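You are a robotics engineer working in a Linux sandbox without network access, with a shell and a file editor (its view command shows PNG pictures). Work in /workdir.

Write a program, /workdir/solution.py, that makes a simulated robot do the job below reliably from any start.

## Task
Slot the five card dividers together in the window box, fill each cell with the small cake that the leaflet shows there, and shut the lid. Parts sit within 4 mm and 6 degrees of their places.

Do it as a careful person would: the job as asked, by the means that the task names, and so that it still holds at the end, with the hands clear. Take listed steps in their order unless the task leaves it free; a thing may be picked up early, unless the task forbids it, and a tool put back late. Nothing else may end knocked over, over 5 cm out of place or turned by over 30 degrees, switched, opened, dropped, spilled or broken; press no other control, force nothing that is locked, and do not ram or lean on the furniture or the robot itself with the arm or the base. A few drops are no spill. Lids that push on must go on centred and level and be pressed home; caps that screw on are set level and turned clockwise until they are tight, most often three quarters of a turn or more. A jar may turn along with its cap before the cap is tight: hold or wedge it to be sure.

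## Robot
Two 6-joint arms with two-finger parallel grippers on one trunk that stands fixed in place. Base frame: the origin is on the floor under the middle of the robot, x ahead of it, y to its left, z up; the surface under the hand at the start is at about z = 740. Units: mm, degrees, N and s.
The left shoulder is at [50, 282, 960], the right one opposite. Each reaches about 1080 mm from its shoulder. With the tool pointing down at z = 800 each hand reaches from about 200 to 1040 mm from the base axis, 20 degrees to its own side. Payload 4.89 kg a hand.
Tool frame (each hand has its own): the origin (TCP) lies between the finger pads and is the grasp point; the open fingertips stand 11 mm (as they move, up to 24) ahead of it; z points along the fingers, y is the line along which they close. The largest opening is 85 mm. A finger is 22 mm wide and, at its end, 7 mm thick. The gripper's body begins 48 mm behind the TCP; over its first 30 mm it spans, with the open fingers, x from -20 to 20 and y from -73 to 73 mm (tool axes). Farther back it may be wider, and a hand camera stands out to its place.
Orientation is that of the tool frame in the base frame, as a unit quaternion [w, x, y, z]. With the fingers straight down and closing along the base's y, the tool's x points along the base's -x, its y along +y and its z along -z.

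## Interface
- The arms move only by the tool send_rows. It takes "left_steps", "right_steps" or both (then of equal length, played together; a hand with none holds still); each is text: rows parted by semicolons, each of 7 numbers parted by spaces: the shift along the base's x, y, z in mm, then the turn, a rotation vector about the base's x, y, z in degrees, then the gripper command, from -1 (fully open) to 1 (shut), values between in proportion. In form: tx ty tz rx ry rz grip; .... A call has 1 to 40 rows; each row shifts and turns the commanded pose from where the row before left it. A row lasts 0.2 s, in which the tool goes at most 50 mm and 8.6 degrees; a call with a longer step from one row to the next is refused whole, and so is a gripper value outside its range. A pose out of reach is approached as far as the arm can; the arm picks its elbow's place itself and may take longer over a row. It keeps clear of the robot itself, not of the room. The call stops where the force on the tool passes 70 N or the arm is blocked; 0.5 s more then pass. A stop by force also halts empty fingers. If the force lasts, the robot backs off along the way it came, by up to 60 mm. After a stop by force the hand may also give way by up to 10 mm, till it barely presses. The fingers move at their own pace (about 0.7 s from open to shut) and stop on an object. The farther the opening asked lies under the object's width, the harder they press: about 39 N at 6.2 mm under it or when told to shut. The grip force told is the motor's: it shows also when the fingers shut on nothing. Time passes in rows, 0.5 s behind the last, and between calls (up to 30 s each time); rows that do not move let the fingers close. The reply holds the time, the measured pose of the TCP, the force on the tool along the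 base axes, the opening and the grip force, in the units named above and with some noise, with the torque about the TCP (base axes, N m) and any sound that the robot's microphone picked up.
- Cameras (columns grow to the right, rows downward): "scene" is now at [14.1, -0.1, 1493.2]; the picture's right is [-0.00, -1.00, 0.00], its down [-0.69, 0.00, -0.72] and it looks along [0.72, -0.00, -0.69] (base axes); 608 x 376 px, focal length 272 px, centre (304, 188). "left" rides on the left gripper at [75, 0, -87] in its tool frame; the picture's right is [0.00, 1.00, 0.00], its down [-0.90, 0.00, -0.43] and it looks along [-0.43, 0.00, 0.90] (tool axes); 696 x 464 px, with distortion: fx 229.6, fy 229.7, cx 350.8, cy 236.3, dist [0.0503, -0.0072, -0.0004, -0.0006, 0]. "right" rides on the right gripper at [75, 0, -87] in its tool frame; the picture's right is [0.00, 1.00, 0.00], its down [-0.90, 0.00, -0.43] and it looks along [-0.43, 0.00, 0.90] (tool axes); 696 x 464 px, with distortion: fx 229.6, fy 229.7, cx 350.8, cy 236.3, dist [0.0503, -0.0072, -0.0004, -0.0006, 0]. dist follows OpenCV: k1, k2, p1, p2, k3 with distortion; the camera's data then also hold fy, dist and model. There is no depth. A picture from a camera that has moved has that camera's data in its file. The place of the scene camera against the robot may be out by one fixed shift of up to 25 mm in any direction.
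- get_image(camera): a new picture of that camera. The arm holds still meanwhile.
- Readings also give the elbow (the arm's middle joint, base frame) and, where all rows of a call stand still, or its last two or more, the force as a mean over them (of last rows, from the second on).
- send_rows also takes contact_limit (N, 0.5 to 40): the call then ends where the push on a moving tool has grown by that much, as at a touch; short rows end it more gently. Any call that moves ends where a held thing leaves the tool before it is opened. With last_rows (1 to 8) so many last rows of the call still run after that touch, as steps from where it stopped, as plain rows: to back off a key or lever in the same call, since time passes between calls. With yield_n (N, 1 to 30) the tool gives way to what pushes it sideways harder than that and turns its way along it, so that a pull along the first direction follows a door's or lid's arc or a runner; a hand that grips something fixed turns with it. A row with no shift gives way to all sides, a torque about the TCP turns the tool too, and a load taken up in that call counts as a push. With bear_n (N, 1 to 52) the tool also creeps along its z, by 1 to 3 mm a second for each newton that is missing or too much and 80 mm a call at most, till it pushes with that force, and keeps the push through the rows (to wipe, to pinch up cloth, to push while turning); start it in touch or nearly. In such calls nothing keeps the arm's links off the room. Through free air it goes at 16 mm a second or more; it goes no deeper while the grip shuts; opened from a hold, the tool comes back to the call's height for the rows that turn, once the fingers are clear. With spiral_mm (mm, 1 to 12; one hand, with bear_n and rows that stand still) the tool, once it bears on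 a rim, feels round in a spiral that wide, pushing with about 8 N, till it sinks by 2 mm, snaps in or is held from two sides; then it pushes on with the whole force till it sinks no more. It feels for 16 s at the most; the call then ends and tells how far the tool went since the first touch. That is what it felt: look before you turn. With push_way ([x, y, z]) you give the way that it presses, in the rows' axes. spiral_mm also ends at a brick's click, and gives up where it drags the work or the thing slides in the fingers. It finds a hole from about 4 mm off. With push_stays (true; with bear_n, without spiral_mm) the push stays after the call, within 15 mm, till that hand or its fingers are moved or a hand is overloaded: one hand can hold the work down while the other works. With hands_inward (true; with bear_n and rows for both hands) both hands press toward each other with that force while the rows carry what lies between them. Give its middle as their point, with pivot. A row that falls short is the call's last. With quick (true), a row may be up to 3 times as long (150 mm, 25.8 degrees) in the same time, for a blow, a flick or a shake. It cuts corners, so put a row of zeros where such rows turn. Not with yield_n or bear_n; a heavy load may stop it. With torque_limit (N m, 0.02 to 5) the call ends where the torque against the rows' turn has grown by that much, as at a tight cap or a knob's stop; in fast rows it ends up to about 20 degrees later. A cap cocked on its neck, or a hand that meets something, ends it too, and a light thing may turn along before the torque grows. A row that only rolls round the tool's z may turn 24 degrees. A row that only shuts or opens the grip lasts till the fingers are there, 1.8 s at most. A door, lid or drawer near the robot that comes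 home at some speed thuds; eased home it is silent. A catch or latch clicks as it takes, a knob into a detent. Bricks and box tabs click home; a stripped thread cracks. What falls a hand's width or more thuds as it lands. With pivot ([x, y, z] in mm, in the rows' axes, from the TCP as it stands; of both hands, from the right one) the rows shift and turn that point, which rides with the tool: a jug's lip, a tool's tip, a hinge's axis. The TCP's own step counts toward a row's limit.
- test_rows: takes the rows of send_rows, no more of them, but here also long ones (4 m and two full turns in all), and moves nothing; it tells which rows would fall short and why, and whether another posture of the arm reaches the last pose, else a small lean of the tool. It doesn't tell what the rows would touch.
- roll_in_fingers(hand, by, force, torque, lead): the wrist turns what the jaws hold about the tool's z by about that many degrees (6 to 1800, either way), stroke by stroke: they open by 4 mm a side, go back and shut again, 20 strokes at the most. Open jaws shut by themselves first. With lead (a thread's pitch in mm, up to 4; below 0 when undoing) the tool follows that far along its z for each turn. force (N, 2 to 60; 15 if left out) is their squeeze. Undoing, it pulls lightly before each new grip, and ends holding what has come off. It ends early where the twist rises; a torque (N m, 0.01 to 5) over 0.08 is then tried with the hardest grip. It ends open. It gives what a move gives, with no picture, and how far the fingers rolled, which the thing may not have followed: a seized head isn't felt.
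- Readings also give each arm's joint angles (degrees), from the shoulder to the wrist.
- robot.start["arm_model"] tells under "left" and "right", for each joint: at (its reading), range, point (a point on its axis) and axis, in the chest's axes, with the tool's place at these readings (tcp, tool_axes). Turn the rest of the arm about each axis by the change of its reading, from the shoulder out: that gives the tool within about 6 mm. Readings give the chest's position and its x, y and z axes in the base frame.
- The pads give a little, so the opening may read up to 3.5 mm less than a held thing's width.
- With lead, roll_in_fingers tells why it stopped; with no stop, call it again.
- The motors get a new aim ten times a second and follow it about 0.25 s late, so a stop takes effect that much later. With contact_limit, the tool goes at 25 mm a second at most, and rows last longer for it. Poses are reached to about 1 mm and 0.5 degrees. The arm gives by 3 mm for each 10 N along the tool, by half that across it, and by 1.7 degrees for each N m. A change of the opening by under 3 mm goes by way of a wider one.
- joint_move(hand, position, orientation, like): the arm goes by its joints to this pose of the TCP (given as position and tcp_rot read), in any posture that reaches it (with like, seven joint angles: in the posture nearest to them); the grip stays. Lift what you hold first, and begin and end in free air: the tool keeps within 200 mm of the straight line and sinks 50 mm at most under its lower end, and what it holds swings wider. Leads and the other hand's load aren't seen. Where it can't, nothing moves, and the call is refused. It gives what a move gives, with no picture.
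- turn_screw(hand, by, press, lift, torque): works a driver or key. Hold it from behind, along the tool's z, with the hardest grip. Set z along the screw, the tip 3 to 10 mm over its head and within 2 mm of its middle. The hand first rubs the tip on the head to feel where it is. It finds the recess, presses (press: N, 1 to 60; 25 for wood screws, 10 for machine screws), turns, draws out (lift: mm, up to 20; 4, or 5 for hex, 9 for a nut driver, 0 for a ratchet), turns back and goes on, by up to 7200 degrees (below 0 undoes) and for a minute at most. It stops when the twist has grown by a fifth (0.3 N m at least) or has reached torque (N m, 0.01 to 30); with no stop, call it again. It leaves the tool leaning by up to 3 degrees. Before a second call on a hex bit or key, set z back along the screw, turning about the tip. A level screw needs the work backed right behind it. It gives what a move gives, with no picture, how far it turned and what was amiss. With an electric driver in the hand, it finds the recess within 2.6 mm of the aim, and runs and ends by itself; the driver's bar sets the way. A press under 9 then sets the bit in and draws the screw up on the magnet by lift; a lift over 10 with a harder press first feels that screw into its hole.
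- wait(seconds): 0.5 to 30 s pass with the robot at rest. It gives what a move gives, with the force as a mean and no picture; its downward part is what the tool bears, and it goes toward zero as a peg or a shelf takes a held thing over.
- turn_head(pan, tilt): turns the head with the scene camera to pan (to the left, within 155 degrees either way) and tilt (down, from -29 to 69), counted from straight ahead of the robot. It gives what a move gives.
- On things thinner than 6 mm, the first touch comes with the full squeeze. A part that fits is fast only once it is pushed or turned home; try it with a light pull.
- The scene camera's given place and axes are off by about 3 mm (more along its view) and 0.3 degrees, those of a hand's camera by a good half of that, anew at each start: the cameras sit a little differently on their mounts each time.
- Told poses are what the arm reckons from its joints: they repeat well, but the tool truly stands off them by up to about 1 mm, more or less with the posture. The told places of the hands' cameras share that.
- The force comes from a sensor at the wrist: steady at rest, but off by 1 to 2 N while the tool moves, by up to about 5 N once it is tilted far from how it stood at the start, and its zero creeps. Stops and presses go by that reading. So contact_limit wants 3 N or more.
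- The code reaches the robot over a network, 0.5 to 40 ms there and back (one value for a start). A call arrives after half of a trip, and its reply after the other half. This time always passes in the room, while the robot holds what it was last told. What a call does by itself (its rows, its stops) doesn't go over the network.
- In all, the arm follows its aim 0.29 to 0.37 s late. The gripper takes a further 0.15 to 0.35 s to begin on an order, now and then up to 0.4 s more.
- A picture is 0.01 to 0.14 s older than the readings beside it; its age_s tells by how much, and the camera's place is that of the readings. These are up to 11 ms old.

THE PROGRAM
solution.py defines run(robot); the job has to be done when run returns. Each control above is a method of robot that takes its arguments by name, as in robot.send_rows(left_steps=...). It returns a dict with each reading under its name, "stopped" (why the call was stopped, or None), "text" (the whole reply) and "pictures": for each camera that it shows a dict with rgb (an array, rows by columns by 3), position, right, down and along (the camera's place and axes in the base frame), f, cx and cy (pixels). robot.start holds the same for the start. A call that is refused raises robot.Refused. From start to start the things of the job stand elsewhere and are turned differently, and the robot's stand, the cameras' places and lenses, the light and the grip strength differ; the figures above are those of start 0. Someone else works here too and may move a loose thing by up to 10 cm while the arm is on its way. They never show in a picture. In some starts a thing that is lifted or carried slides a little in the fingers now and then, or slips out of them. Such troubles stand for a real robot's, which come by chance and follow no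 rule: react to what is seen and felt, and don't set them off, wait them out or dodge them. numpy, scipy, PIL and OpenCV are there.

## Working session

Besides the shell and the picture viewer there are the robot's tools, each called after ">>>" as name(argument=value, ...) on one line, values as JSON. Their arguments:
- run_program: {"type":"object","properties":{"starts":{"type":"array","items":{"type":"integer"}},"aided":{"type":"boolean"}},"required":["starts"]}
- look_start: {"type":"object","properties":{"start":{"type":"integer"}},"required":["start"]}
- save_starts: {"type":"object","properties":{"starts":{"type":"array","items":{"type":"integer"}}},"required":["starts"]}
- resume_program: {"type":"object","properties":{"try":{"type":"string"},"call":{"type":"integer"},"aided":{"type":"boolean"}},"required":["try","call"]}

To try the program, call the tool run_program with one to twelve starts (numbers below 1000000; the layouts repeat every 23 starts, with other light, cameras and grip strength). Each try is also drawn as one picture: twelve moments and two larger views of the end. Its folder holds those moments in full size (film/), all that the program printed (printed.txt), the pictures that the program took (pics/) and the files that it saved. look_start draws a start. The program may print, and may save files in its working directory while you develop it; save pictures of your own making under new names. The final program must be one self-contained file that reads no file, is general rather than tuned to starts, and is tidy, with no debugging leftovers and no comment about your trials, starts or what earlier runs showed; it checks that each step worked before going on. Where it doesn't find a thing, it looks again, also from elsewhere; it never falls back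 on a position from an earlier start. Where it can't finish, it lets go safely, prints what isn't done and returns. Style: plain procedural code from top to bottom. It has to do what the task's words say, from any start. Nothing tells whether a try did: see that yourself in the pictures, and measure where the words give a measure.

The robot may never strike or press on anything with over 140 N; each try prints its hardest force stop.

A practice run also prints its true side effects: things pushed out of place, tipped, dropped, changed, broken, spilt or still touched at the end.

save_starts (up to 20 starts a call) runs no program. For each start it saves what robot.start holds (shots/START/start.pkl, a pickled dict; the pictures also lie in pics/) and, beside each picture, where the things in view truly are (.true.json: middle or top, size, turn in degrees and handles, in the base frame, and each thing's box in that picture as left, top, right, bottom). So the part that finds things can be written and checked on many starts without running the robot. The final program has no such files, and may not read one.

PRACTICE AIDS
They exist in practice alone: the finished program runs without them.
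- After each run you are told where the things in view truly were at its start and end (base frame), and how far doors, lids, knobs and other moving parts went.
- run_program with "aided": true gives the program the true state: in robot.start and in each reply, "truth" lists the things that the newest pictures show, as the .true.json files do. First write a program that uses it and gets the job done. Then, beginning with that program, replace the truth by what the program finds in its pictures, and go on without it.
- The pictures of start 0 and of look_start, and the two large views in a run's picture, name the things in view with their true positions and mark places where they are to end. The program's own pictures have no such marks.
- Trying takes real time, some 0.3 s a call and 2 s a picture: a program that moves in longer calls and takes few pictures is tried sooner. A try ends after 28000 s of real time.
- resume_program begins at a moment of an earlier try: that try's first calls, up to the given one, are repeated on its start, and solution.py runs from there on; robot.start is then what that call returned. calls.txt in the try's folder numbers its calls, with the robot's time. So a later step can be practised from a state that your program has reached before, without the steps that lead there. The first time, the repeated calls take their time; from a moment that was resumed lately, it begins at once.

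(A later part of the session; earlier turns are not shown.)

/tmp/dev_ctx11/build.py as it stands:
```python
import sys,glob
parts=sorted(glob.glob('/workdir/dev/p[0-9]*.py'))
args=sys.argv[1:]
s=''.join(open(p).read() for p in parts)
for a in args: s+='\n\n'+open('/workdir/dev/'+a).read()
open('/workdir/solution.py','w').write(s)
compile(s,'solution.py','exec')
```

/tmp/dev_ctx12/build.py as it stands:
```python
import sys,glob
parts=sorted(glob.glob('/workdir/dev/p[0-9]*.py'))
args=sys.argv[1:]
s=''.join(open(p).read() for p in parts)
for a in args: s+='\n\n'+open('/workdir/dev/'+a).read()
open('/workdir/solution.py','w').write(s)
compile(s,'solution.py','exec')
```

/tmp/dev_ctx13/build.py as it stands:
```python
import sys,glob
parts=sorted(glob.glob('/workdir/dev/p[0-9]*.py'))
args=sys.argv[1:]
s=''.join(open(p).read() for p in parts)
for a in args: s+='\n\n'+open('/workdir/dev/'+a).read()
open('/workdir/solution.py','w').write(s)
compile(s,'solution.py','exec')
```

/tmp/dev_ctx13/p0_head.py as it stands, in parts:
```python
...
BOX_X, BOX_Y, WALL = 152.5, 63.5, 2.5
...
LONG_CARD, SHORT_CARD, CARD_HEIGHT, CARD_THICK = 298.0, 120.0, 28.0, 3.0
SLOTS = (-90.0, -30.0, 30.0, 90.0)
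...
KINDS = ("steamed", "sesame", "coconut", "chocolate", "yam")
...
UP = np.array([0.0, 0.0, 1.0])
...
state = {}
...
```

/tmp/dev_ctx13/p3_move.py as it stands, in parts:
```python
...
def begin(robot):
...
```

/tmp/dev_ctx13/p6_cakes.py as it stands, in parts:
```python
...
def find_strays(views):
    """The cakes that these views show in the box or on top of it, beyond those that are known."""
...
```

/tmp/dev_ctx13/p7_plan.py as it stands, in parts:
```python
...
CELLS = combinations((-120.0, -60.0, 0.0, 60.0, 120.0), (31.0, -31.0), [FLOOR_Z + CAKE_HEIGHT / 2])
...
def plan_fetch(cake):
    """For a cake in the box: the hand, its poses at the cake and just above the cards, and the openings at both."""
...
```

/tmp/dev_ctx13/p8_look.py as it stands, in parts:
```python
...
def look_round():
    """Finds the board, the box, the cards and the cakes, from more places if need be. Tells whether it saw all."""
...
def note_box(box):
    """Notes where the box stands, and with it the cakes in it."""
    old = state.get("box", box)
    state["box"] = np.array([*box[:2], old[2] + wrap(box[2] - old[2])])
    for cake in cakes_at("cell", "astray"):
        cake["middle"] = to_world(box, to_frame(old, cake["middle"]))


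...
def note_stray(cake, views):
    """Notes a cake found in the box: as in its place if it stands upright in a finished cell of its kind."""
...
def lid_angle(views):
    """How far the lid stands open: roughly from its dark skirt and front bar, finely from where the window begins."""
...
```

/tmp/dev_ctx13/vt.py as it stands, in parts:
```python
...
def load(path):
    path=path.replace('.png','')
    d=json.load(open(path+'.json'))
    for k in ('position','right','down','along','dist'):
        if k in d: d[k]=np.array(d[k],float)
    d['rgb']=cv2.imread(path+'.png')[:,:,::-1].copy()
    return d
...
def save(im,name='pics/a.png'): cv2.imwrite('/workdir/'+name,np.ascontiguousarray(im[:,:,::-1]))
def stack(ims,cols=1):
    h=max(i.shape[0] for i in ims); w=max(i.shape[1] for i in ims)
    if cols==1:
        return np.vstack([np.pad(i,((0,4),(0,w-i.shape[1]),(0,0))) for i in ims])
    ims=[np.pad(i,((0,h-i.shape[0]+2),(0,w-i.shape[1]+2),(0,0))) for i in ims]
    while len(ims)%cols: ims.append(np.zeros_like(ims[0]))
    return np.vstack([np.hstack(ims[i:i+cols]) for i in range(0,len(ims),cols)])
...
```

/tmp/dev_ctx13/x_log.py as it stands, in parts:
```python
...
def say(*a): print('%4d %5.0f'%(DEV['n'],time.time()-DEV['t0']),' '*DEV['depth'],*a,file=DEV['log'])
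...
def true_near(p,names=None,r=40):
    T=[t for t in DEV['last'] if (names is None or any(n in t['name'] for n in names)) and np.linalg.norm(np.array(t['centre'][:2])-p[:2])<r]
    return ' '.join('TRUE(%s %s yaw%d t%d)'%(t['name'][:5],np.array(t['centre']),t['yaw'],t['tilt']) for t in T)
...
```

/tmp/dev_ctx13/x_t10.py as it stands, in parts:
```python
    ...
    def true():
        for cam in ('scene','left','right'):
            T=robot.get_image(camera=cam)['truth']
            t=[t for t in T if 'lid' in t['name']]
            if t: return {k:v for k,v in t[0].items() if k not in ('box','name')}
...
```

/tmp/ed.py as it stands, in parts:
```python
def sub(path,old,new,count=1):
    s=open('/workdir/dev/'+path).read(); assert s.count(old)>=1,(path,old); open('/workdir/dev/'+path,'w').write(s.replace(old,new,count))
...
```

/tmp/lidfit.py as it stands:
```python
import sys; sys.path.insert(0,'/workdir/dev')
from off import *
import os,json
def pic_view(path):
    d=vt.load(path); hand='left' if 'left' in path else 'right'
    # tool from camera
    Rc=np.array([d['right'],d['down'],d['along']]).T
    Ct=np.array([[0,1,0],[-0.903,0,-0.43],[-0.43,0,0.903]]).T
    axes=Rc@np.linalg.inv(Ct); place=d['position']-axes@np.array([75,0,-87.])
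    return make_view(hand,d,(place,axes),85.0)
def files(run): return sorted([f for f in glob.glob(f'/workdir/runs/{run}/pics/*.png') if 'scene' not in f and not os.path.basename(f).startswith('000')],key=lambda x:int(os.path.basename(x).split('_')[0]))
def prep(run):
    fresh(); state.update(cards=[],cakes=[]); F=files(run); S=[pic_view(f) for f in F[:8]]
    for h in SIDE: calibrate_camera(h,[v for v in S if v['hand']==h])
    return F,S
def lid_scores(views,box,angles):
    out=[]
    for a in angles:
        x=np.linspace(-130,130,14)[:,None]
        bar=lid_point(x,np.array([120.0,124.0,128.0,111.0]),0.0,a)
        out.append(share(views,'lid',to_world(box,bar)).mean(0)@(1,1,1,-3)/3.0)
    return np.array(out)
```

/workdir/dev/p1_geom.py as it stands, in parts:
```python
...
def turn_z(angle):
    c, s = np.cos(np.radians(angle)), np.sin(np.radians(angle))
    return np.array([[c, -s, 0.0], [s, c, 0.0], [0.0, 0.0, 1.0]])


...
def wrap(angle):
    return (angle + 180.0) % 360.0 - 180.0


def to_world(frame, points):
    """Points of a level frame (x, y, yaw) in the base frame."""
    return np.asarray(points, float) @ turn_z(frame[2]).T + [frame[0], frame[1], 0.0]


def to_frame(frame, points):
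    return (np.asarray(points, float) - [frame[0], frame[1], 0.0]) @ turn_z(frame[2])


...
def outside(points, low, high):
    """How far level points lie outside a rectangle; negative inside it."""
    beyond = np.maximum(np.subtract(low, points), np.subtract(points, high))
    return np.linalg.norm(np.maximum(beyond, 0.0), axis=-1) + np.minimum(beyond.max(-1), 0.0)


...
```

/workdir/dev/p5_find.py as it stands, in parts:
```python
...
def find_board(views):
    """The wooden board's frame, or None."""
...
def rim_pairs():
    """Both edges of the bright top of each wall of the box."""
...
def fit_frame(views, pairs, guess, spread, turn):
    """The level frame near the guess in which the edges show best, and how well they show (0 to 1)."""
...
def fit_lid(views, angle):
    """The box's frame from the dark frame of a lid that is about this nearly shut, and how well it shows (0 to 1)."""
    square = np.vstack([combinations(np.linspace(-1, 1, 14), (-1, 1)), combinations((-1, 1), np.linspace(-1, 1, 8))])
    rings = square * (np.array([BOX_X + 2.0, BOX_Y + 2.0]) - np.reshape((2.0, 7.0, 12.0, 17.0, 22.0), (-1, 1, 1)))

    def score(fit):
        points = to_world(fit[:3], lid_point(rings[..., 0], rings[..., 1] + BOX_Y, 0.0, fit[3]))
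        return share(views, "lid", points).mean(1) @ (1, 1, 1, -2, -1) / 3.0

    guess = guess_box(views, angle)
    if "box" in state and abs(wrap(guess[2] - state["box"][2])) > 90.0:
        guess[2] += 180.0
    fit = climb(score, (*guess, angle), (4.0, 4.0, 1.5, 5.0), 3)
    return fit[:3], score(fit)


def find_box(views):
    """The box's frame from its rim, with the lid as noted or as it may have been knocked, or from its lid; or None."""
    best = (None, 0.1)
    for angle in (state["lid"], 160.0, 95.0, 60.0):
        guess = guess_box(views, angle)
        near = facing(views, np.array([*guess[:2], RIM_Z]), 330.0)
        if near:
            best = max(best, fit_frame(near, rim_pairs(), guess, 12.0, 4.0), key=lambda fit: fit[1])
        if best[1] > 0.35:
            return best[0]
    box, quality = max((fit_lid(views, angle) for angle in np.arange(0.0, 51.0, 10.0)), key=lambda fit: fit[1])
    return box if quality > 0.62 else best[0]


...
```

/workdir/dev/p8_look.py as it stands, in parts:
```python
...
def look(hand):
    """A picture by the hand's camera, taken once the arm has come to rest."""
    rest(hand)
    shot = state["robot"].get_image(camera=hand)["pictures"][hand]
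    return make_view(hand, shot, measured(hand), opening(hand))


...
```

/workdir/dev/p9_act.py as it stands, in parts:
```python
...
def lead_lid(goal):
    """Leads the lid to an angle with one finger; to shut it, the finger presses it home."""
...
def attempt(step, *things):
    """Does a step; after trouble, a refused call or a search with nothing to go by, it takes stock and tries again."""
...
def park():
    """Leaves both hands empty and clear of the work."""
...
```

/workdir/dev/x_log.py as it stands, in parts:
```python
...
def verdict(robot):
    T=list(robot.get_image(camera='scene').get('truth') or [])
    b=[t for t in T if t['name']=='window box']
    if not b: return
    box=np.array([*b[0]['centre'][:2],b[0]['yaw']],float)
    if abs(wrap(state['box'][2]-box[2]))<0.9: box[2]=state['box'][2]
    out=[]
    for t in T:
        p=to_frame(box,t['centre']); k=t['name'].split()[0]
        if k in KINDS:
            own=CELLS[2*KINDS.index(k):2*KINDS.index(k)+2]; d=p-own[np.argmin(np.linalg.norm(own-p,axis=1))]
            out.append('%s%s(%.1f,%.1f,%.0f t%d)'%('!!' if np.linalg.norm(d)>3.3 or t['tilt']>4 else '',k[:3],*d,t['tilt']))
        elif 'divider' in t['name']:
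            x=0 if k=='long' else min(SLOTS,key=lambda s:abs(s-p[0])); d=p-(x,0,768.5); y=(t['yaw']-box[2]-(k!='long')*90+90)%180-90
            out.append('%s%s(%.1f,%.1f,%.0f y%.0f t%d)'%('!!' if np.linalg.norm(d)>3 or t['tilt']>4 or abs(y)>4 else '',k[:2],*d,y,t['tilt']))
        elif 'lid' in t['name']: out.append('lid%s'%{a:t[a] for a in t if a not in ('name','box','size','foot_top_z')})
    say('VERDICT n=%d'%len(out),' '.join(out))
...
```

```bash
cd /workdir; cat > /tmp/e.py <<'EOF'
exec(open('/tmp/lidfit.py').read())
N=lambda f:int(os.path.basename(f).split('_')[0])
run='065_start20'
F=files(run)
ims=[cv2.imread('/workdir/runs/%s/film/%s'%(run,sorted(os.listdir('/workdir/runs/%s/film'%run))[0]))[:,:,::-1]]
ims=[cv2.resize(ims[0],(460,290))]
for f in F[:8]+F[16:19]:
    im=cv2.resize(vt.load(f)['rgb'][:400],None,fx=0.66,fy=0.66,interpolation=cv2.INTER_AREA); cv2.putText(im,str(N(f)),(4,18),0,0.6,(255,255,0),2); ims.append(im)
save(stack(ims,3))
EOF
python3 /tmp/e.py; grep -n "rows " runs/065_start20/log.txt | head; python3 -c "
import json;d=json.load(open('/workdir/shots/20/pics/000_scene.true.json'));print([t for t in (d if isinstance(d,list) else d['things']) if 'box' in t['name']])"
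```

```text
99: 154   240    rows left [778.1 -33.3 809.8] F [ 0.3 -0.5  0.1] w 24.0 g 0.0 
104: 167   260    rows left [770.8 -85.1 810.1] F [-0.5 -0.1  0.6] w 24.0 g 0.1 
111: 183   296   rows left [648.6  48.2 811.1] F [-0.8  0.7  0.4] w 70.0 g 0.0 
115: 205   337   rows left [667.8 -18.4 812.8] F [-0.1  0.6 -0.4] w 70.0 g 0.1 
120: 227   380   rows left [641.7 -46.7 816.1] F [ 0.6 -0.4  0.7] w 70.4 g 0.6 STOP stopped in row 18 (left hand): the force on the tool changed by as much as was asked; the commanded pose now lies on the row's line, as far along as the tool got
[{'name': 'window box', 'centre': [826.0, -68.0, 775.0], 'size': [305.0, 127.0, 46.0], 'yaw': -130.0, 'tilt': 0, 'foot_top_z': [752.0, 798.0], 'box': [267, 157, 340, 206]}]
```

View /workdir/pics/a.png

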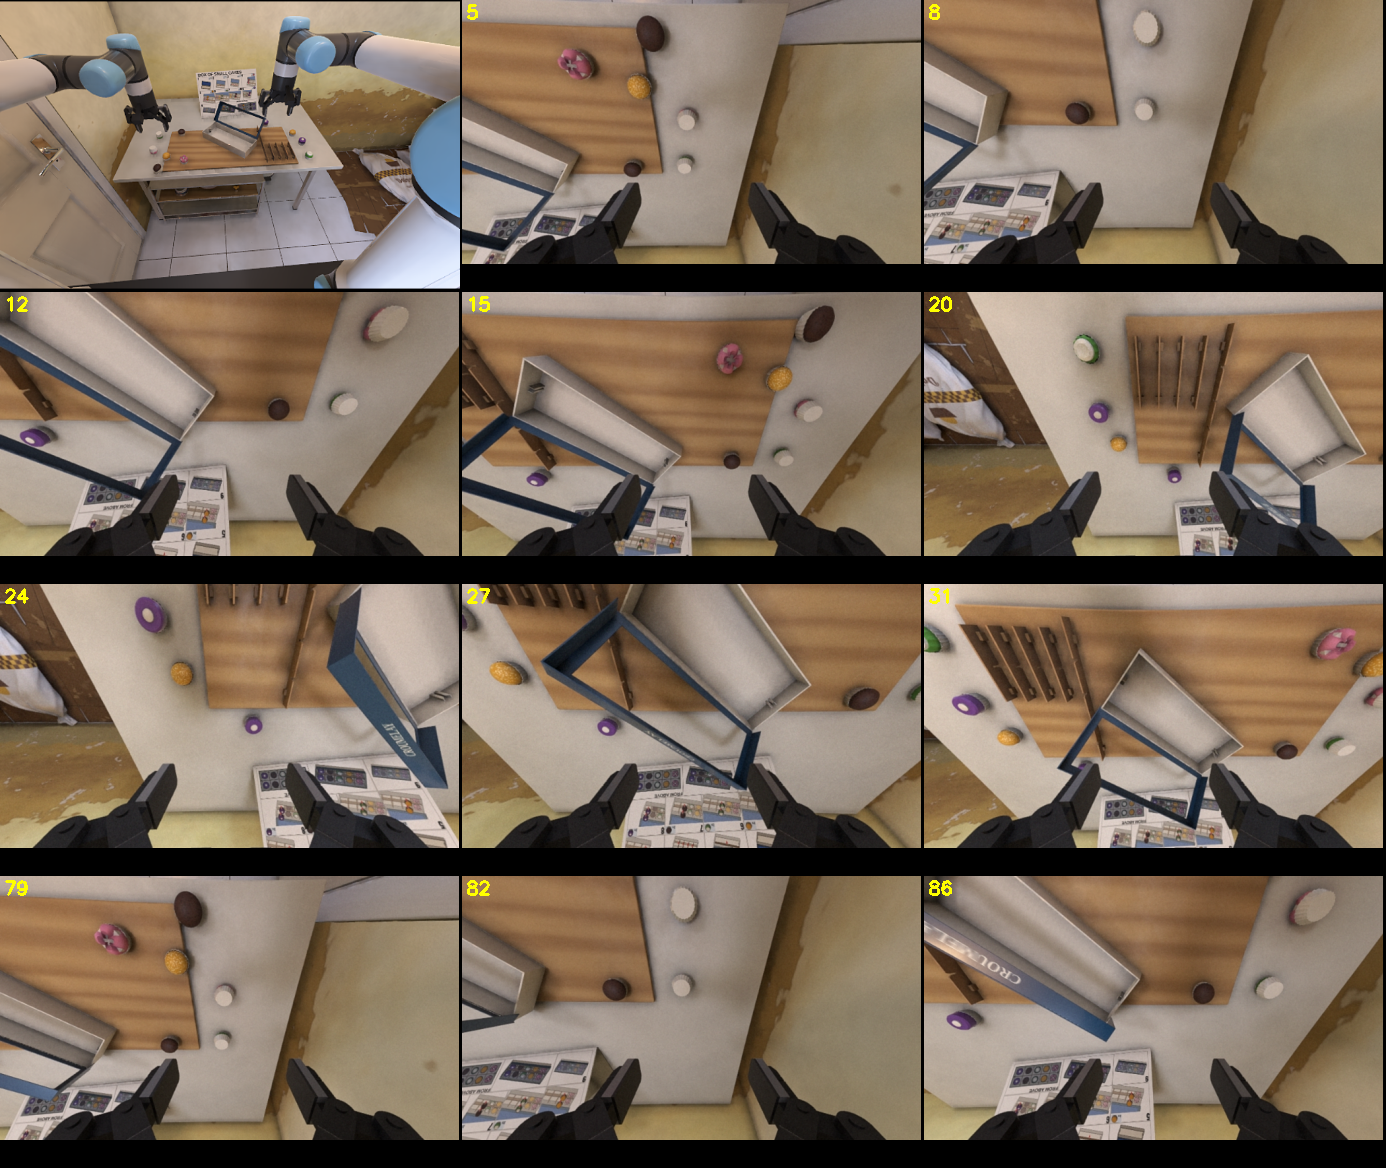

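```bash
cd /workdir; python3 - <<'EOF'
import sys; sys.path.insert(0,'/tmp')
from ed import *
sub('p5_find.py','''    if "box" in state and abs(wrap(''','''    if abs(wrap(''')
sub('p5_find.py','''        if best[1] > 0.35:
            return best[0]
''','''        if best[1] > 0.35:
            break
    if best[1] > 0.22 or "box" not in state:
        return best[0]
''')
sub('p5_find.py','''    """The box's frame from the dark frame of a lid that is about this nearly shut, and how well it shows (0 to 1)."""
''','''    """The box's frame from the dark frame of a lid at about this angle, and how well that shows (0 to 1).

    A lid looks alike on a box that is turned half round, so the heading nearer to the noted one is taken.
    """
''')
EOF
sed -n '/^def fit_lid/,/^def card_pairs/p' dev/p5_find.py
cat > /tmp/e.py <<'EOF'
exec(open('/tmp/lidfit.py').read())
N=lambda f:int(os.path.basename(f).split('_')[0])
run='065_start20'; F,S=prep(run)
print(find_box(S))
for i in (0,8,16,24,32):
    state['box']=np.array([826,-68,-130.]); state['lid']=127.
    vs=[pic_view(f) for f in F[i:i+8]]
    b=find_box(vs); note_box(b); print(N(F[i]),b,lid_angle(vs),[round(fit_lid(vs,a)[1],2) for a in (0,10,20,30,40,50.)],fit_lid(vs,50.)[0])
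for run,box in (('064_start254',(752,142,-88.)),('064_start253',(771,80,-76.))):
    F,S=prep(run); state['box']=np.array(box); vs=[pic_view(f) for f in F[-3:]]; b=find_box(vs); note_box(b); print(b,lid_angle(vs))
EOF
python3 /tmp/e.py
```

```text
def fit_lid(views, angle):
    """The box's frame from the dark frame of a lid at about this angle, and how well that shows (0 to 1).

    A lid looks alike on a box that is turned half round, so the heading nearer to the noted one is taken.
    """
    square = np.vstack([combinations(np.linspace(-1, 1, 14), (-1, 1)), combinations((-1, 1), np.linspace(-1, 1, 8))])
    rings = square * (np.array([BOX_X + 2.0, BOX_Y + 2.0]) - np.reshape((2.0, 7.0, 12.0, 17.0, 22.0), (-1, 1, 1)))

    def score(fit):
        points = to_world(fit[:3], lid_point(rings[..., 0], rings[..., 1] + BOX_Y, 0.0, fit[3]))
        return share(views, "lid", points).mean(1) @ (1, 1, 1, -2, -1) / 3.0

    guess = guess_box(views, angle)
    if abs(wrap(guess[2] - state["box"][2])) > 90.0:
        guess[2] += 180.0
    fit = climb(score, (*guess, angle), (4.0, 4.0, 1.5, 5.0), 3)
    return fit[:3], score(fit)


def find_box(views):
    """The box's frame from its rim, with the lid as noted or as it may have been knocked, or from its lid; or None."""
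    best = (None, 0.1)
    for angle in (state["lid"], 160.0, 95.0, 60.0):
        guess = guess_box(views, angle)
        near = facing(views, np.array([*guess[:2], RIM_Z]), 330.0)
        if near:
            best = max(best, fit_frame(near, rim_pairs(), guess, 12.0, 4.0), key=lambda fit: fit[1])
        if best[1] > 0.35:
            break
    if best[1] > 0.22 or "box" not in state:
        return best[0]
    box, quality = max((fit_lid(views, angle) for angle in np.arange(0.0, 51.0, 10.0)), key=lambda fit: fit[1])
    return box if quality > 0.62 else best[0]


def card_pairs(length, top, ends=True):
[ 826.17  -69.21 -129.85]
5 [ 826.17  -69.23 -129.87] 126.0 [np.float64(0.27), np.float64(0.27), np.float64(0.27), np.float64(0.28), np.float64(0.03), np.float64(0.24)] [ 921.96 -151.44  229.91]
39 [ 826.16  -69.15 -129.85] 126.0 [np.float64(0.28), np.float64(0.27), np.float64(0.27), np.float64(0.28), np.float64(0.05), np.float64(0.23)] [ 917.67 -147.04  230.61]
79 [ 824.45  -67.54 -130.58] 61.5 [np.float64(0.11), np.float64(0.08), np.float64(0.07), np.float64(0.07), np.float64(0.14), np.float64(0.4)] [ 824.41  -68.98 -130.26]
112 [ 824.43  -67.61 -130.61] 61.5 [np.float64(0.08), np.float64(0.07), np.float64(0.08), np.float64(0.1), np.float64(0.13), np.float64(0.39)] [ 824.23  -68.99 -130.27]
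149 [ 827.23  -71.63 -128.89] 126.0 [np.float64(0.28), np.float64(0.28), np.float64(0.21), np.float64(0.28), np.float64(0.03), np.float64(0.24)] [ 922.12 -149.69  231.  ]
[771.98 144.07 272.98] 16.5
[770.51  80.01 284.18] 0.0
```

```bash
cd /workdir; cat > dev/x_t13.py <<'EOF'
def _run(robot):
    begin(robot)
    attempt(look_round); attempt(bring_box_near)
    for goal in (38.0,22.0,0.0):
        lead_lid(goal); old=state['box'].copy(); state['box']=old+(25,30,5)
        try: look_round()
        except Trouble as t: print(t)
        print(goal,state['lid'],state['box']-old,true_near(state['box'],('box',)))
    park()
_fl2=fit_lid
def fit_lid(views,angle):
    r=_fl2(views,angle); say('fit_lid',angle,r); return r
EOF
python3 dev/build.py x_log.py x_t13.py
```

```text
(no output)
```

>>> run_program(starts=[20,3], aided=true)

```text
start 20: the program ran to its end; ended at 264 s after 143 calls; force stops 0; side effects: none; picture: runs/066_start20/film.png
truly, at the start (base frame, mm): window box middle [826.0, -68.0, 775.0], turned -130.0 degrees; long divider middle [788.0, -260.0, 766.0], turned 0.0 degrees; short divider middle [713.0, -298.0, 766.0], turned 0.0 degrees; short divider middle [713.0, -336.0, 766.0], turned 0.0 degrees; short divider middle [713.0, -374.0, 766.0], turned 0.0 degrees; short divider middle [713.0, -412.0, 766.0], turned 0.0 degrees; steamed cake middle [779.0, 365.0, 759.0], turned 84.0 degrees; steamed cake middle [679.0, 181.0, 771.0], turned -52.0 degrees; sesame ball middle [872.0, -475.0, 759.0], turned -19.0 degrees; sesame ball middle [712.0, 278.0, 771.0], turned 173.0 degrees; coconut cake middle [905.0, 356.0, 759.0], turned 171.0 degrees; coconut cake middle [673.0, -501.0, 759.0], turned -65.0 degrees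; chocolate cake middle [911.0, 220.0, 771.0], turned 14.0 degrees; chocolate cake middle [637.0, 310.0, 764.0], turned 85.0 degrees; yam cake middle [787.0, -504.0, 759.0], turned 24.0 degrees; yam cake middle [985.0, -325.0, 759.0], turned -154.0 degrees
truly, at the end (base frame, mm): window box middle [806.0, -71.0, 775.0], turned -93.0 degrees; long divider middle [788.0, -260.0, 766.0], turned 0.0 degrees; short divider middle [713.0, -298.0, 766.0], turned 0.0 degrees; short divider middle [713.0, -336.0, 766.0], turned 0.0 degrees; short divider middle [713.0, -374.0, 766.0], turned 0.0 degrees; short divider middle [713.0, -412.0, 766.0], turned 0.0 degrees; steamed cake middle [779.0, 365.0, 759.0], turned 84.0 degrees; steamed cake middle [679.0, 181.0, 771.0], turned -52.0 degrees; sesame ball middle [872.0, -475.0, 759.0], turned -19.0 degrees; sesame ball middle [712.0, 278.0, 771.0], turned 173.0 degrees; coconut cake middle [905.0, 356.0, 759.0], turned 171.0 degrees; coconut cake middle [673.0, -501.0, 759.0], turned -65.0 degrees; chocolate cake middle [911.0, 220.0, 771.0], turned 14.0 degrees; chocolate cake middle [637.0, 310.0, 764.0], turned 84.0 degrees; yam cake middle [787.0, -504.0, 759.0], turned 24.0 degrees; yam cake middle [985.0, -325.0, 759.0], turned -154.0 degrees
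38.0 45.0 [-18.2   1.9  -2.8] TRUE(windo [806. -71. 775.] yaw-93 t0)
22.0 21.0 [ 6.7 -1.1  0. ] TRUE(windo [806. -71. 775.] yaw-93 t0)
0.0 3.0 [0.1 0.7 0.1] TRUE(windo [806. -71. 775.] yaw-93 t0)

start 3: the program crashed; ended at 77 s after 45 calls; force stops 0; side effects: none; picture: runs/066_start3/film.png
truly, at the start (base frame, mm): window box middle [840.0, -5.0, 775.0], turned -93.0 degrees; long divider middle [788.0, -210.0, 766.0], turned 0.0 degrees; short divider middle [713.0, -248.0, 766.0], turned 0.0 degrees; short divider middle [713.0, -286.0, 766.0], turned 0.0 degrees; short divider middle [713.0, -324.0, 766.0], turned 0.0 degrees; short divider middle [713.0, -362.0, 766.0], turned 0.0 degrees; steamed cake middle [685.0, 225.0, 771.0], turned 98.0 degrees; steamed cake middle [686.0, 154.0, 771.0], turned 170.0 degrees; sesame ball middle [974.0, -270.0, 759.0], turned -90.0 degrees; sesame ball middle [716.0, 71.0, 771.0], turned 33.0 degrees; coconut cake middle [657.0, 364.0, 759.0], turned -69.0 degrees; coconut cake middle [660.0, -61.0, 771.0], turned -111.0 degrees; chocolate cake middle [844.0, 293.0, 771.0], turned -16.0 degrees; chocolate cake middle [944.0, 249.0, 771.0], turned -148.0 degrees; yam cake middle [991.0, -369.0, 759.0], turned 108.0 degrees; yam cake middle [677.0, -422.0, 759.0], turned 6.0 degrees
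truly, at the end (base frame, mm): window box middle [818.0, 33.0, 775.0], turned -93.0 degrees; long divider middle [788.0, -210.0, 766.0], turned 0.0 degrees; short divider middle [713.0, -248.0, 766.0], turned 0.0 degrees; short divider middle [713.0, -286.0, 766.0], turned 0.0 degrees; short divider middle [713.0, -324.0, 766.0], turned 0.0 degrees; short divider middle [713.0, -362.0, 766.0], turned 0.0 degrees; steamed cake middle [685.0, 225.0, 771.0], turned 98.0 degrees; steamed cake middle [686.0, 154.0, 771.0], turned 170.0 degrees; sesame ball middle [974.0, -270.0, 759.0], turned -90.0 degrees; sesame ball middle [716.0, 71.0, 771.0], turned 33.0 degrees; coconut cake middle [657.0, 364.0, 759.0], turned -69.0 degrees; coconut cake middle [660.0, -61.0, 771.0], turned -111.0 degrees; chocolate cake middle [844.0, 293.0, 771.0], turned -16.0 degrees; chocolate cake middle [944.0, 249.0, 771.0], turned -148.0 degrees; yam cake middle [991.0, -369.0, 759.0], turned 108.0 degrees; window box lid middle [926.0, 27.0, 862.0], turned to 126.6 degrees (shut 0.0, open 125.0)
truly, parts that move: window box lid turns from 0 (shut) to 125 (open) degrees: 126.6 at the start, 126.6 to 126.6 on the way, 126.6 at the end
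Traceback (most recent call last):
  File "solution.py", line 2462, in run
    _run(Spy(robot))
    ~~~~^^^^^^^^^^^^
  File "solution.py", line 2474, in _run
    lead_lid(goal); old=state['box'].copy(); state['box']=old+(25,30,5)
    ~~~~~~~~^^^^^^
  File "solution.py", line 2265, in lead_lid
    follow_box([look(hand)])
    ~~~~~~~~~~^^^^^^^^^^^^^^
  File "solution.py", line 1704, in follow_box
    raise Trouble("the box is not where it was")
<run_path>.Trouble: the box is not where it was
```

```bash
cd /workdir; grep -h "fit_lid\|lid_angle\|fit_frame [3-9]" runs/066_start*/log.txt | cut -c1-150
```

```text
  26    23   fit_frame 5 [ 825.5  -68.8 -129.9] moved [-1.5  1.2  0.1] q0.35 
  26    24   fit_frame 5 [ 825.5  -68.9 -129.9] moved [4.5 4.1 0.1] q0.34 
  26    25   fit_frame 5 [ 825.6  -68.9 -129.9] moved [-4.4  4.1  0.1] q0.34 
  26    26   fit_frame 4 [ 915.8 -154.2   50. ] moved [-10.2  -3.2   0. ] q0.10 
  26    26   = lid_angle 126.00 
  75   108   fit_frame 5 [798.7 -71.6 -92.8] moved [-4.3  7.4 -0.3] q0.11 
  75   109   fit_frame 3 [959.3 -79.8  85.1] moved [-2.7  2.2 -2.4] q0.01 
  75   110   fit_frame 5 [816.1 -72.2  87.5] moved [ -4.9 -11.2  -0. ] q0.06 
  75   111   fit_frame 5 [766.3 -70.  -92.5] moved [ 2.3  9.  -2.5] q0.08 
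  75   111   fit_lid 0.0 (array([809. , -81.5, 268.7]), np.float64(0.030370622873306274))
  75   112   fit_lid 10.0 (array([808.4, -83.4, 266.3]), np.float64(0.0142890065908432))
  75   113   fit_lid 20.0 (array([826.4, -74.8, -92. ]), np.float64(0.14521658420562744))
  75   113   fit_lid 30.0 (array([821.3, -72.7, -92.7]), np.float64(0.28844169278939563))
  75   114   fit_lid 40.0 (array([805.9, -72.4, -92.7]), np.float64(0.5462398721526066))
  75   115   fit_lid 50.0 (array([806. , -72.4, -92.7]), np.float64(0.5462775025516748))
  75   115   = lid_angle 45.00 
 107   159   fit_frame 5 [795.8 -66.8 -92.6] moved [-10.2   6.2  -0.1] q0.07 
 107   159   fit_frame 3 [936.2 -80.   87.4] moved [ 1.2 -4.  -0.1] q0.03 
 107   160   fit_frame 5 [812.3 -67.4  87.6] moved [-5.7  8.6  2.6] q0.05 
 107   161   fit_frame 5 [795.7 -66.9 -92.6] moved [-4.3  9.1 -0.1] q0.07 
 107   162   fit_lid 0.0 (array([805.4, -72.7, 267.3]), np.float64(0.8428499922156334))
 107   162   fit_lid 10.0 (array([805.4, -72.8, -92.7]), np.float64(0.8426755244533221))
 107   163   fit_lid 20.0 (array([805.4, -72.7, -92.7]), np.float64(0.8428386747837067))
 107   163   fit_lid 30.0 (array([805.4, -72.8, -92.7]), np.float64(0.842843492825826))
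 107   164   fit_lid 40.0 (array([805.4, -72.8, 267.3]), np.float64(0.8427152037620544))
 107   164   fit_lid 50.0 (array([750.9, -71.2, -92. ]), np.float64(0.26979927470286685))
 107   165   = lid_angle 21.00 
 140   222   fit_frame 5 [794.4 -65.8  87.3] moved [-11.6   7.2  -0.2] q0.09 
 140   223   fit_frame 3 [936.6 -63.9  87.5] moved [ 1.6 -5.9  0. ] q0.03 
 140   224   fit_frame 4 [918.6 -72.6  87.2] moved [-4.4  0.4 -0.3] q0.02 
 140   224   fit_frame 4 [794.5 -65.7 -92.6] moved [-5.5 -4.7 -0.1] q0.12 
 140   225   fit_lid 0.0 (array([805.5, -72. , 267.3]), np.float64(0.8697312772274017))
 140   226   fit_lid 10.0 (array([805.4, -72. , -92.6]), np.float64(0.8698286886016527))
 140   226   fit_lid 20.0 (array([805.5, -71.9, 267.4]), np.float64(0.8697697619597117))
 140   227   fit_lid 30.0 (array([805.5, -72. , 267.4]), np.float64(0.8699418182174364))
 140   228   fit_lid 40.0 (array([803.7, -88.3, 267.3]), np.float64(0.41738859315713245))
 140   228   fit_lid 50.0 (array([799.9, -35.6, -92.7]), np.float64(0.10303049286206563))
 140   228   = lid_angle 3.00 
  26    24   fit_frame 4 [838.7  -5.1 -92.9] moved [ 2.7  1.9 -0.4] q0.40 
  26    24   = lid_angle 123.00 
```

```bash
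cd /workdir; sed -i 's/return box if quality > 0.62 else best\[0\]/return box if quality > 0.45 else best[0]/' dev/p5_find.py; python3 dev/build.py; cat /tmp/seq.py; cat > /tmp/e.py <<'EOF'
exec(open('/tmp/lidfit.py').read())
N=lambda f:int(os.path.basename(f).split('_')[0])
F,S=prep('064_start254')
box=np.array([752.5,142,-88.3])
out=[]
for f in F:
    if N(f)>1900: break
    d=vt.load(f); hand='left' if 'left' in f else 'right'
    Rc=np.array([d['right'],d['down'],d['along']]).T
    Ct=np.array([[0,1,0],[-0.903,0,-0.43],[-0.43,0,0.903]]).T
    axes=Rc@np.linalg.inv(Ct); p=d['position']-axes@np.array([75,0,-87.])
    tag='S' if abs(p[2]-1010)<3 or abs(p[2]-980)<3 else 'B' if outside(to_frame(box,p)[:2],(-BOX_X,-BOX_Y),(BOX_X,BOX_Y))<15 else 't'
    out.append('%d%s'%(N(f),tag))
print(' '.join(out))
EOF
python3 /tmp/e.py
```

```text
exec(open('/tmp/lidfit.py').read())
import json
run=sys.argv[1]; F=files(run); k=int(sys.argv[2]) if len(sys.argv)>2 else 1
P=[json.load(open(f[:-4]+'.json'))['position'] for f in F]
starts=[i for i in range(1,len(F)) if np.linalg.norm(np.subtract(P[i],P[0]))<6]
print([os.path.basename(F[i]) for i in starts]); i=starts[k-1]
ims=[]
for f in F[i-4:i]+[F[i+2],F[i+3]]:
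    im=cv2.imread(f)[:400,100:600,::-1].copy(); cv2.putText(im,os.path.basename(f),(5,20),0,0.7,(255,255,0),2); ims.append(im)
save(np.vstack([np.hstack(ims[:3]),np.hstack(ims[3:])]))
5S 8S 12S 15S 20S 24S 29S 32S 38t 42B 46t 50B 54t 57t 76t 79t 83t 87B 91B 94B 98B 101B 117t 120t 124t 127B 139B 144t 158B 164B 172B 177t 191B 196B 204B 208t 223B 228B 236B 239t 253B 258B 266B 269t 283B 288B 296B 299t 302t 306t 310t 313t 334S 337S 340S 343S 347S 350S 354S 357S 362B 365B 368B 372B 375B 378B 383t 386t 390t 393t 396t 410t 413t 416t 420t 423t 426t 432t 435t 450t 453t 456t 460t 463t 471B 479B 482t 485t 497B 504B 508t 511t 530S 533S 536S 539S 544S 547S 550S 553S 558B 561B 564B 567B 570B 573B 577t 580t 600S 603S 606S 609S 614S 617S 620S 623S 627S 630S 633S 636S 639S 642S 646S 650S 653S 656S 659S 662S 666B 669B 672B 675B 678B 681B 697B 700B 703B 706B 709B 712B 716B 747B 751B 754B 757B 760B 763B 766B 798B 801B 804B 807B 810B 813B 816B 848B 851B 854B 857B 860B 863B 866B 898B 901B 904B 907B 910B 913B 916B 949t 952t 955t 959t 963t 977t 980t 983t 986t 989t 997B 1004B 1010S 1014S 1017S 1020S 1024S 1027S 1030S 1033S 1037S 1040S 1043S 1046S 1049S 1052S 1056S 1059S 1062S 1065S 1068S 1071S 1076B 1079B 1082B 1085B 1088B 1091B 1108B 1111B 1114B 1117B 1120B 1123B 1127B 1158B 1161B 1164B 1167B 1170B 1173B 1176B 1208B 1211B 1214B 1217B 1220B 1223B 1226B 1262B 1265B 1268B 1271B 1274B 1277B 1280t 1283t 1286t 1289t 1292t 1305t 1308t 1311t 1315t 1318t 1326B 1333B 1336t 1339t 1347B 1354B 1358t 1361t 1369B 1376B 1380t 1383t 1395B 1402B 1405t 1408t 1416B 1420B 1434S 1437S 1440S 1443S 1447S 1450S 1453S 1456S 1460S 1463S 1466S 1469S 1473S 1476S 1481S 1484S 1487S 1490S 1493S 1496S 1500B 1503B 1506B 1509B 1512B 1515B 1545B 1548B 1551B 1554B 1557B 1560B 1563B 1584B 1587B 1590B 1593B 1596B 1599B 1604S 1607S 1611S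 1614S 1618S 1621S 1624S 1627S 1631S 1634S 1637S 1640S 1643S 1646S 1650S 1653S 1656S 1659S 1662S 1665S 1669B 1672B 1675B 1678B 1681B 1684B 1687B 1709B 1712B 1715B 1718B 1721B 1724B 1742B 1745B 1748B 1751B 1754B 1757B 1760t 1763t 1767t 1771t 1774t 1787t 1790t 1793t 1796t 1799t 1802t 1806t 1809t 1823t 1826t 1829t 1832t 1835t 1843B 1850B 1854t 1857t 1866B 1873B 1876t 1879t 1887B 1894B 1898B
```

```bash
cd /workdir; cat > /tmp/e.py <<'EOF'
exec(open('/tmp/lidfit.py').read())
N=lambda f:int(os.path.basename(f).split('_')[0])
F={N(f):f for f in files('064_start254')}
ims=[]
for n in map(int,sys.argv[1:]):
    im=cv2.imread(F[n])[20:300,110:590,::-1].copy(); cv2.putText(im,str(n),(5,20),0,0.7,(255,255,0),2); ims.append(im)
save(stack(ims,3))
EOF
python3 /tmp/e.py 561 669 700 716 754 804 854 904 1004 1079 1111 1161 1211 1265 1420
```

```text
(no output)
```

View /workdir/pics/a.png

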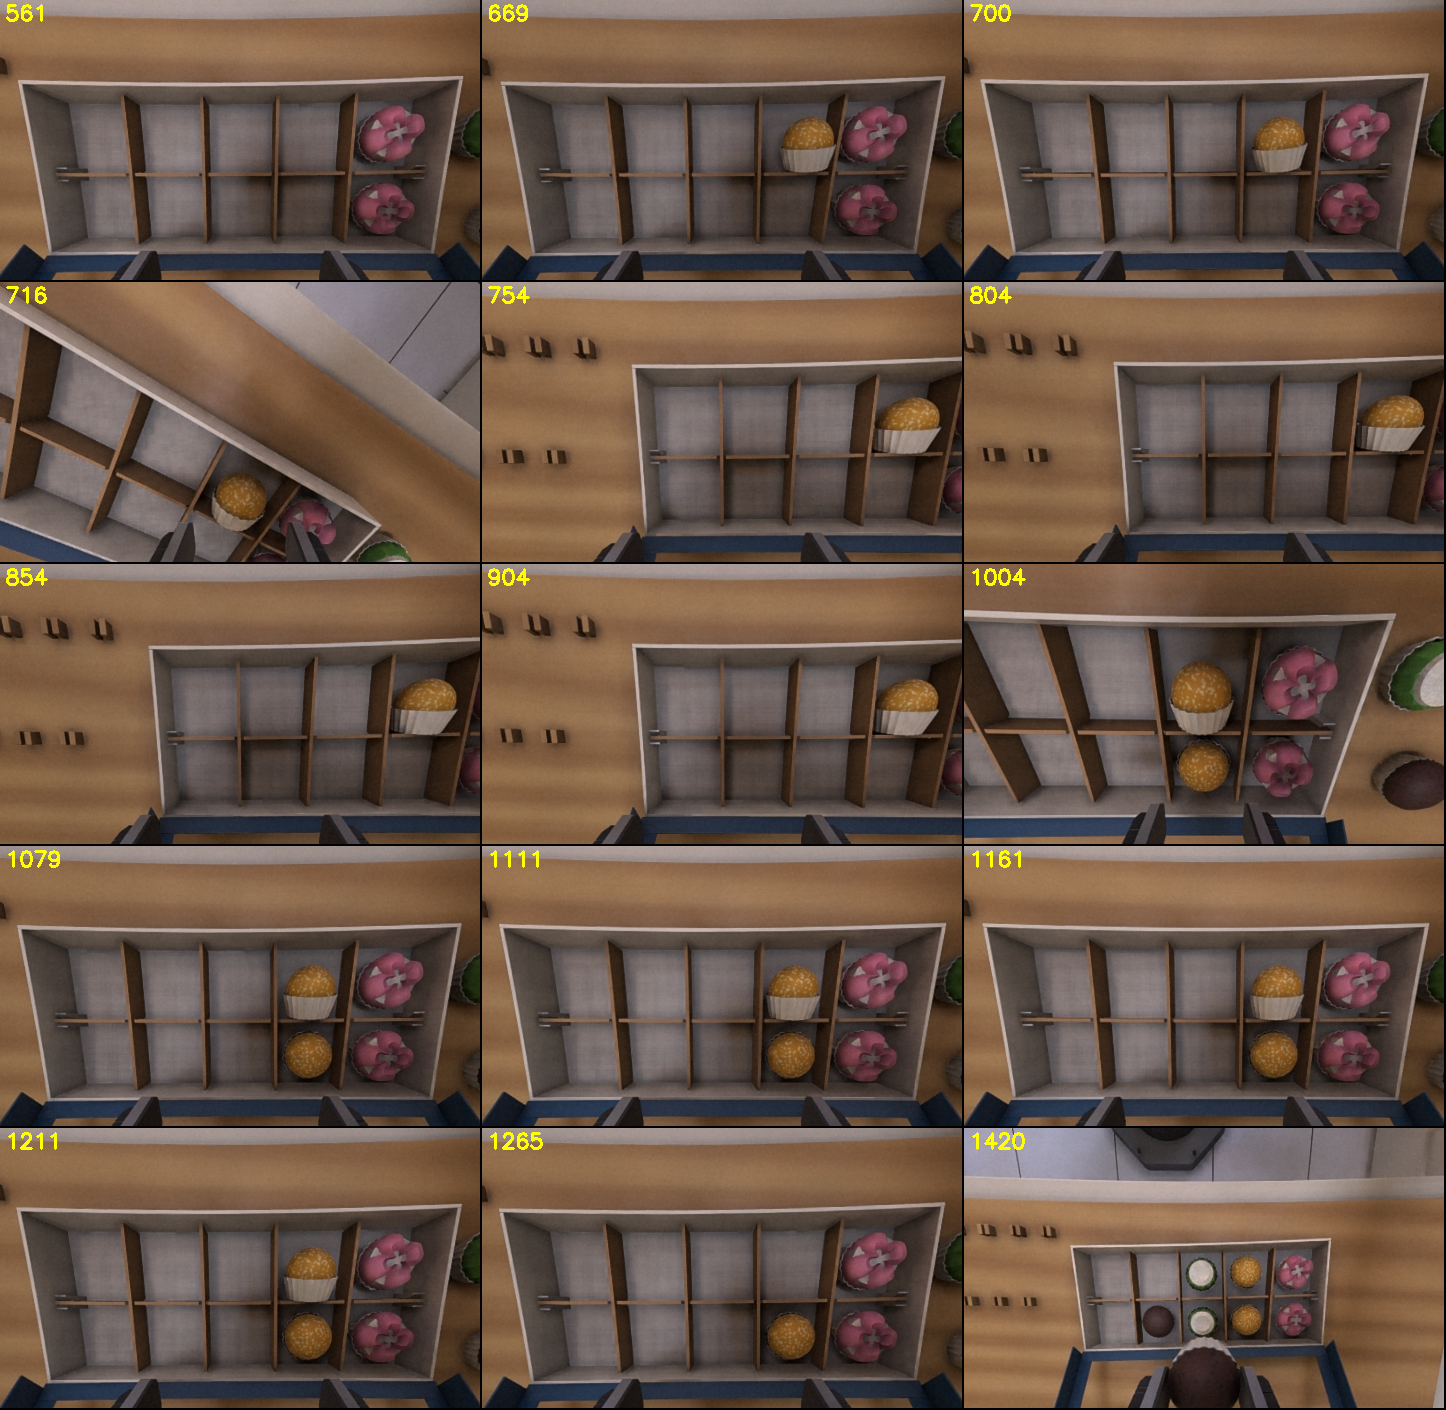

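```bash
cd /workdir; cat > /tmp/f.py <<'EOF'
exec(open('/tmp/lidfit.py').read())
N=lambda f:int(os.path.basename(f).split('_')[0])
run=sys.argv[1]
F=files(run); C=[l.split() for l in open('runs/%s/calls.txt'%run)]
G=[i for i,c in enumerate(C) if c[3]=='get_image']; print(len(F),len(G))
M={N(f):g for f,g in zip(F,G)}
for n in map(int,sys.argv[2:]):
    i=M[n]; j=G[G.index(i)+1]
    print(n,'call',C[i][0],' '.join('%.1f'%(float(C[k][1])-float(C[k-1][1])) for k in range(i+1,j)))
EOF
python3 /tmp/f.py 064_start254 681 712 716 766 816 866 916 1091 1127 1176 1226
cat > /tmp/e.py <<'EOF'
exec(open('/tmp/lidfit.py').read())
N=lambda f:int(os.path.basename(f).split('_')[0])
F,S=prep('064_start254'); F={N(f):f for f in F}
ns=sorted(F)
state['board']=find_board(S)
for n0,n1 in ((697,716),(747,766),(798,816),(1108,1127),(1158,1176),(1208,1226)):
    i=ns.index(n0); vs=[pic_view(F[n]) for n in ns[i:i+6]]
    state['box']=np.array([752.5,142,-88.3]); b,q=fit_frame(vs[:3],rim_pairs(),state['box'],8.,3.); note_box(b)
    state['cards']=[dict(rack=np.array([788,-60,0.]),frame=np.array([788,-60,0.]),length=l,slot=s,off=np.zeros(3),proud=0.,where='box') for l,s in zip([LONG_CARD]+[SHORT_CARD]*4,(0.,*SLOTS))]
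    state['kinds']=[k for k in KINDS for _ in (0,1)]
    state['cakes']=[dict(kind=state['kinds'][c],middle=to_world(b,CELLS[c]),axis=UP,where='cell',cell=c) for c in ((0,1) if n0<1000 else (0,1,2))]
    for c in find_strays(vs): note_stray(c,vs)
    c=state['cakes'][-1]; p=plan_fetch(c)
    v=pic_view(F[n1]); pl,ax=v['tool']
    print(n0,b,c['kind'],to_frame(b,c['middle']),c['axis']@turn_z(b[2]),round(c['quality'],2),'plan',p and (p[0],to_frame(b,p[1][:3]),p[1][3]-b[2],p[1][4],round(p[3],1),round(p[4],1)),'actual',to_frame(b,pl),np.degrees(np.arctan2(-ax[0,1],ax[1,1]))-b[2])
EOF
python3 /tmp/e.py; grep -n "SHAPES" -A12 dev/p6_cakes.py | head -40
```

```text
435 435
681 call 628 5.3 1.3 1.9 2.8 1.3 1.5 3.7 1.2 2.7 5.7 1.5 1.4 3.7 0.9
712 call 658 7.0 0.9
716 call 661 1.5 3.9 1.3 0.9 1.0 1.6 1.0 1.5 1.1 1.5 1.0 1.5 1.1 1.4 1.1 1.4 1.1 1.3 1.1 1.3 1.6 1.5 4.5 1.3 2.6 2.7 1.5 1.5 3.6 0.9
766 call 710 1.5 3.9 1.3 0.8 1.1 1.5 1.1 1.4 1.1 1.5 1.1 1.3 1.1 1.5 1.1 1.3 1.3 1.5 1.1 1.5 1.7 1.5 4.4 1.3 2.7 2.8 1.5 1.4 3.7 0.9
816 call 759 1.6 3.8 1.3 0.9 1.1 1.5 1.1 1.5 1.1 1.4 1.1 1.3 1.0 1.3 1.0 1.5 1.1 1.4 1.0 1.5 1.7 1.5 4.5 1.2 2.7 2.7 1.5 1.4 3.7 0.9
866 call 808 1.6 3.8 1.7 0.9 1.0 1.6 1.0 1.6 1.0 1.4 1.1 1.5 1.0 1.5 1.1 1.4 1.1 1.5 1.1 1.4 1.6 1.5 2.7 1.3 2.6 2.7 1.5 1.5 3.6 0.9
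916 call 857 1.5 3.8 1.5 0.9 1.1 1.4 1.0 1.5 1.1 1.5 1.1 1.5 1.1 1.4 1.0 1.4 1.0 1.4 1.1 1.6 1.6 1.5 2.7 1.3 2.6 2.7 1.5 1.4 3.8 4.4 0.9
1091 call 1028 5.8 4.7 1.3 1.9 2.6 1.3 1.5 4.7 3.6 1.3 2.7 2.6 1.5 1.5 3.7 0.8
1127 call 1063 1.5 3.9 1.3 0.8 1.1 1.4 1.0 1.4 1.0 1.5 1.1 1.3 1.1 1.4 1.1 1.3 1.3 1.3 1.1 1.4 1.7 1.4 2.7 1.3 2.7 2.6 1.5 1.5 3.7 0.8
1176 call 1112 1.6 3.8 1.3 0.9 1.0 1.5 1.0 1.5 1.1 1.6 1.0 1.5 1.1 1.4 1.0 1.5 1.1 1.5 1.0 1.6 1.7 1.4 4.3 1.3 2.5 3.1 1.5 1.4 3.7 0.9
1226 call 1161 1.5 3.9 1.2 0.9 1.1 2.4 1.3 0.9 0.8 0.9 0.9 0.8 1.7 0.9 0.9 0.8 0.9 0.9 1.5 1.3 2.5 1.5 0.9 0.8 1.7 0.9 1.6 4.8 1.2 1.9 1.5 1.6 3.8 0.9
697 [755.86 145.51 -89.39] sesame [-61.1  -21.72 775.5 ] [ 0.11 -0.98  0.15] 0.85 plan ('left', array([-59.85, -24.46, 797.38]), np.float64(120.0), np.float64(0.0), np.float64(42.8), np.float64(51.8)) actual [-60.5  -23.82 849.7 ] 119.81806560851669
747 [755.97 145.52 -89.41] sesame [-58.79 -21.42 775.5 ] [ 0.05 -0.99  0.16] 0.85 plan ('left', array([-59.73, -25.43, 797.34]), np.float64(120.0), np.float64(0.0), np.float64(43.1), np.float64(58.1)) actual [-60.4  -25.55 849.57] 120.18972901256862
798 [756.08 145.3  -89.4 ] sesame [-60.28 -21.76 775.5 ] [ 0.02 -0.99  0.15] 0.85 plan ('left', array([-60.17, -25.15, 797.33]), np.float64(120.00000000000001), np.float64(0.0), np.float64(43.2), np.float64(58.2)) actual [-58.85 -23.59 850.37] 120.20849840141355
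1108 [757.11 145.33 -89.56] sesame [-58.02 -21.05 775.5 ] [ 0.   -0.99  0.15] 0.86 plan ('left', array([-59.97, -23.39, 797.32]), np.float64(59.999999999999986), np.float64(0.0), np.float64(43.2), np.float64(52.2)) actual [-59.59 -23.52 850.86] 59.88180027271257
1158 [757.55 145.63 -89.6 ] sesame [-58.04 -20.95 775.5 ] [ 0.02 -0.99  0.14] 0.84 plan ('left', array([-60.13, -23.21, 797.32]), np.float64(60.0), np.float64(0.0), np.float64(43.2), np.float64(52.2)) actual [-60.37 -24.58 849.48] 110.10726846672611
1208 [757.66 145.76 -89.61] sesame [-58.27 -20.93 775.5 ] [-0.   -0.99  0.15] 0.84 plan ('left', array([-60.18, -23.28, 797.32]), np.float64(60.0), np.float64(0.0), np.float64(43.2), np.float64(52.2)) actual [-59.59 -23.55 850.54] 100.10369890960304
6:SHAPES = {  # height over the base, radius, and whether the stretch below has the cake's own colour
7-    "steamed": CUP + ((18, 20.5, 0), (27, 20.5, 1), (33, 18.5, 1), (36, 14, 1), (36.1, 5, 1), (37, 0, 0)),
8-    "sesame": CUP + ((18, 19.5, 0), (25, 18.6, 1), (31, 15.4, 1), (36, 10.5, 1), (37.5, 6, 1), (38, 0, 1)),
9-    "coconut": CUP + ((18, 20, 0), (22, 20, 1), (29, 17.5, 1), (32.5, 16, 1), (38, 12, 0)),
10-    "chocolate": CUP + ((18, 20, 0), (22, 20.5, 1), (30, 18.5, 1), (35, 14.5, 1), (37.5, 6, 1), (38, 0, 1)),
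11-    "yam": CUP + ((18, 18.5, 0), (32, 20, 1), (35, 18, 1), (36.5, 8, 1), (38, 7, 0))}
12-PATCH, PATCH_PITCH = 128, 0.6
13-
14-
15-def cross_axes(axis):
16-    """Rows: two unit vectors square to the axis, and the axis."""
17-    first = np.cross(axis, (1.0, 0.0, 0.0) if abs(axis[0]) < 0.8 else UP)
18-    first /= np.linalg.norm(first)
--
59:    shape = np.array(SHAPES[kind])
60-    heights = shape[:, 0] - CAKE_HEIGHT / 2
61-    rings = middle + heights[:, None, None] * axis + shape[:, 1, None, None] * (RING @ cross_axes(axis))
62-    both, either = 0.0, 150.0
63-    for patch in patches:
64-        local = (rings - patch["place"]) @ patch["axes"].T
65-        pixels = np.int32((local[..., :2] / local[..., 2:] * patch["scale"] + PATCH / 2) * 16)
66-        drawn = np.zeros((PATCH, PATCH), np.float32)
67-        level = (patch["place"] - middle) @ axis
68-        for index in np.argsort(-abs((heights[1:] + heights[:-1]) / 2 - level)):
69-            hull = cv2.convexHull(pixels[index:index + 2].reshape(-1, 2))
70-            cv2.fillConvexPoly(drawn, hull, shape[index + 1, 2], cv2.LINE_8, 4)
71-        common = np.vdot(drawn, patch["seen"])
```

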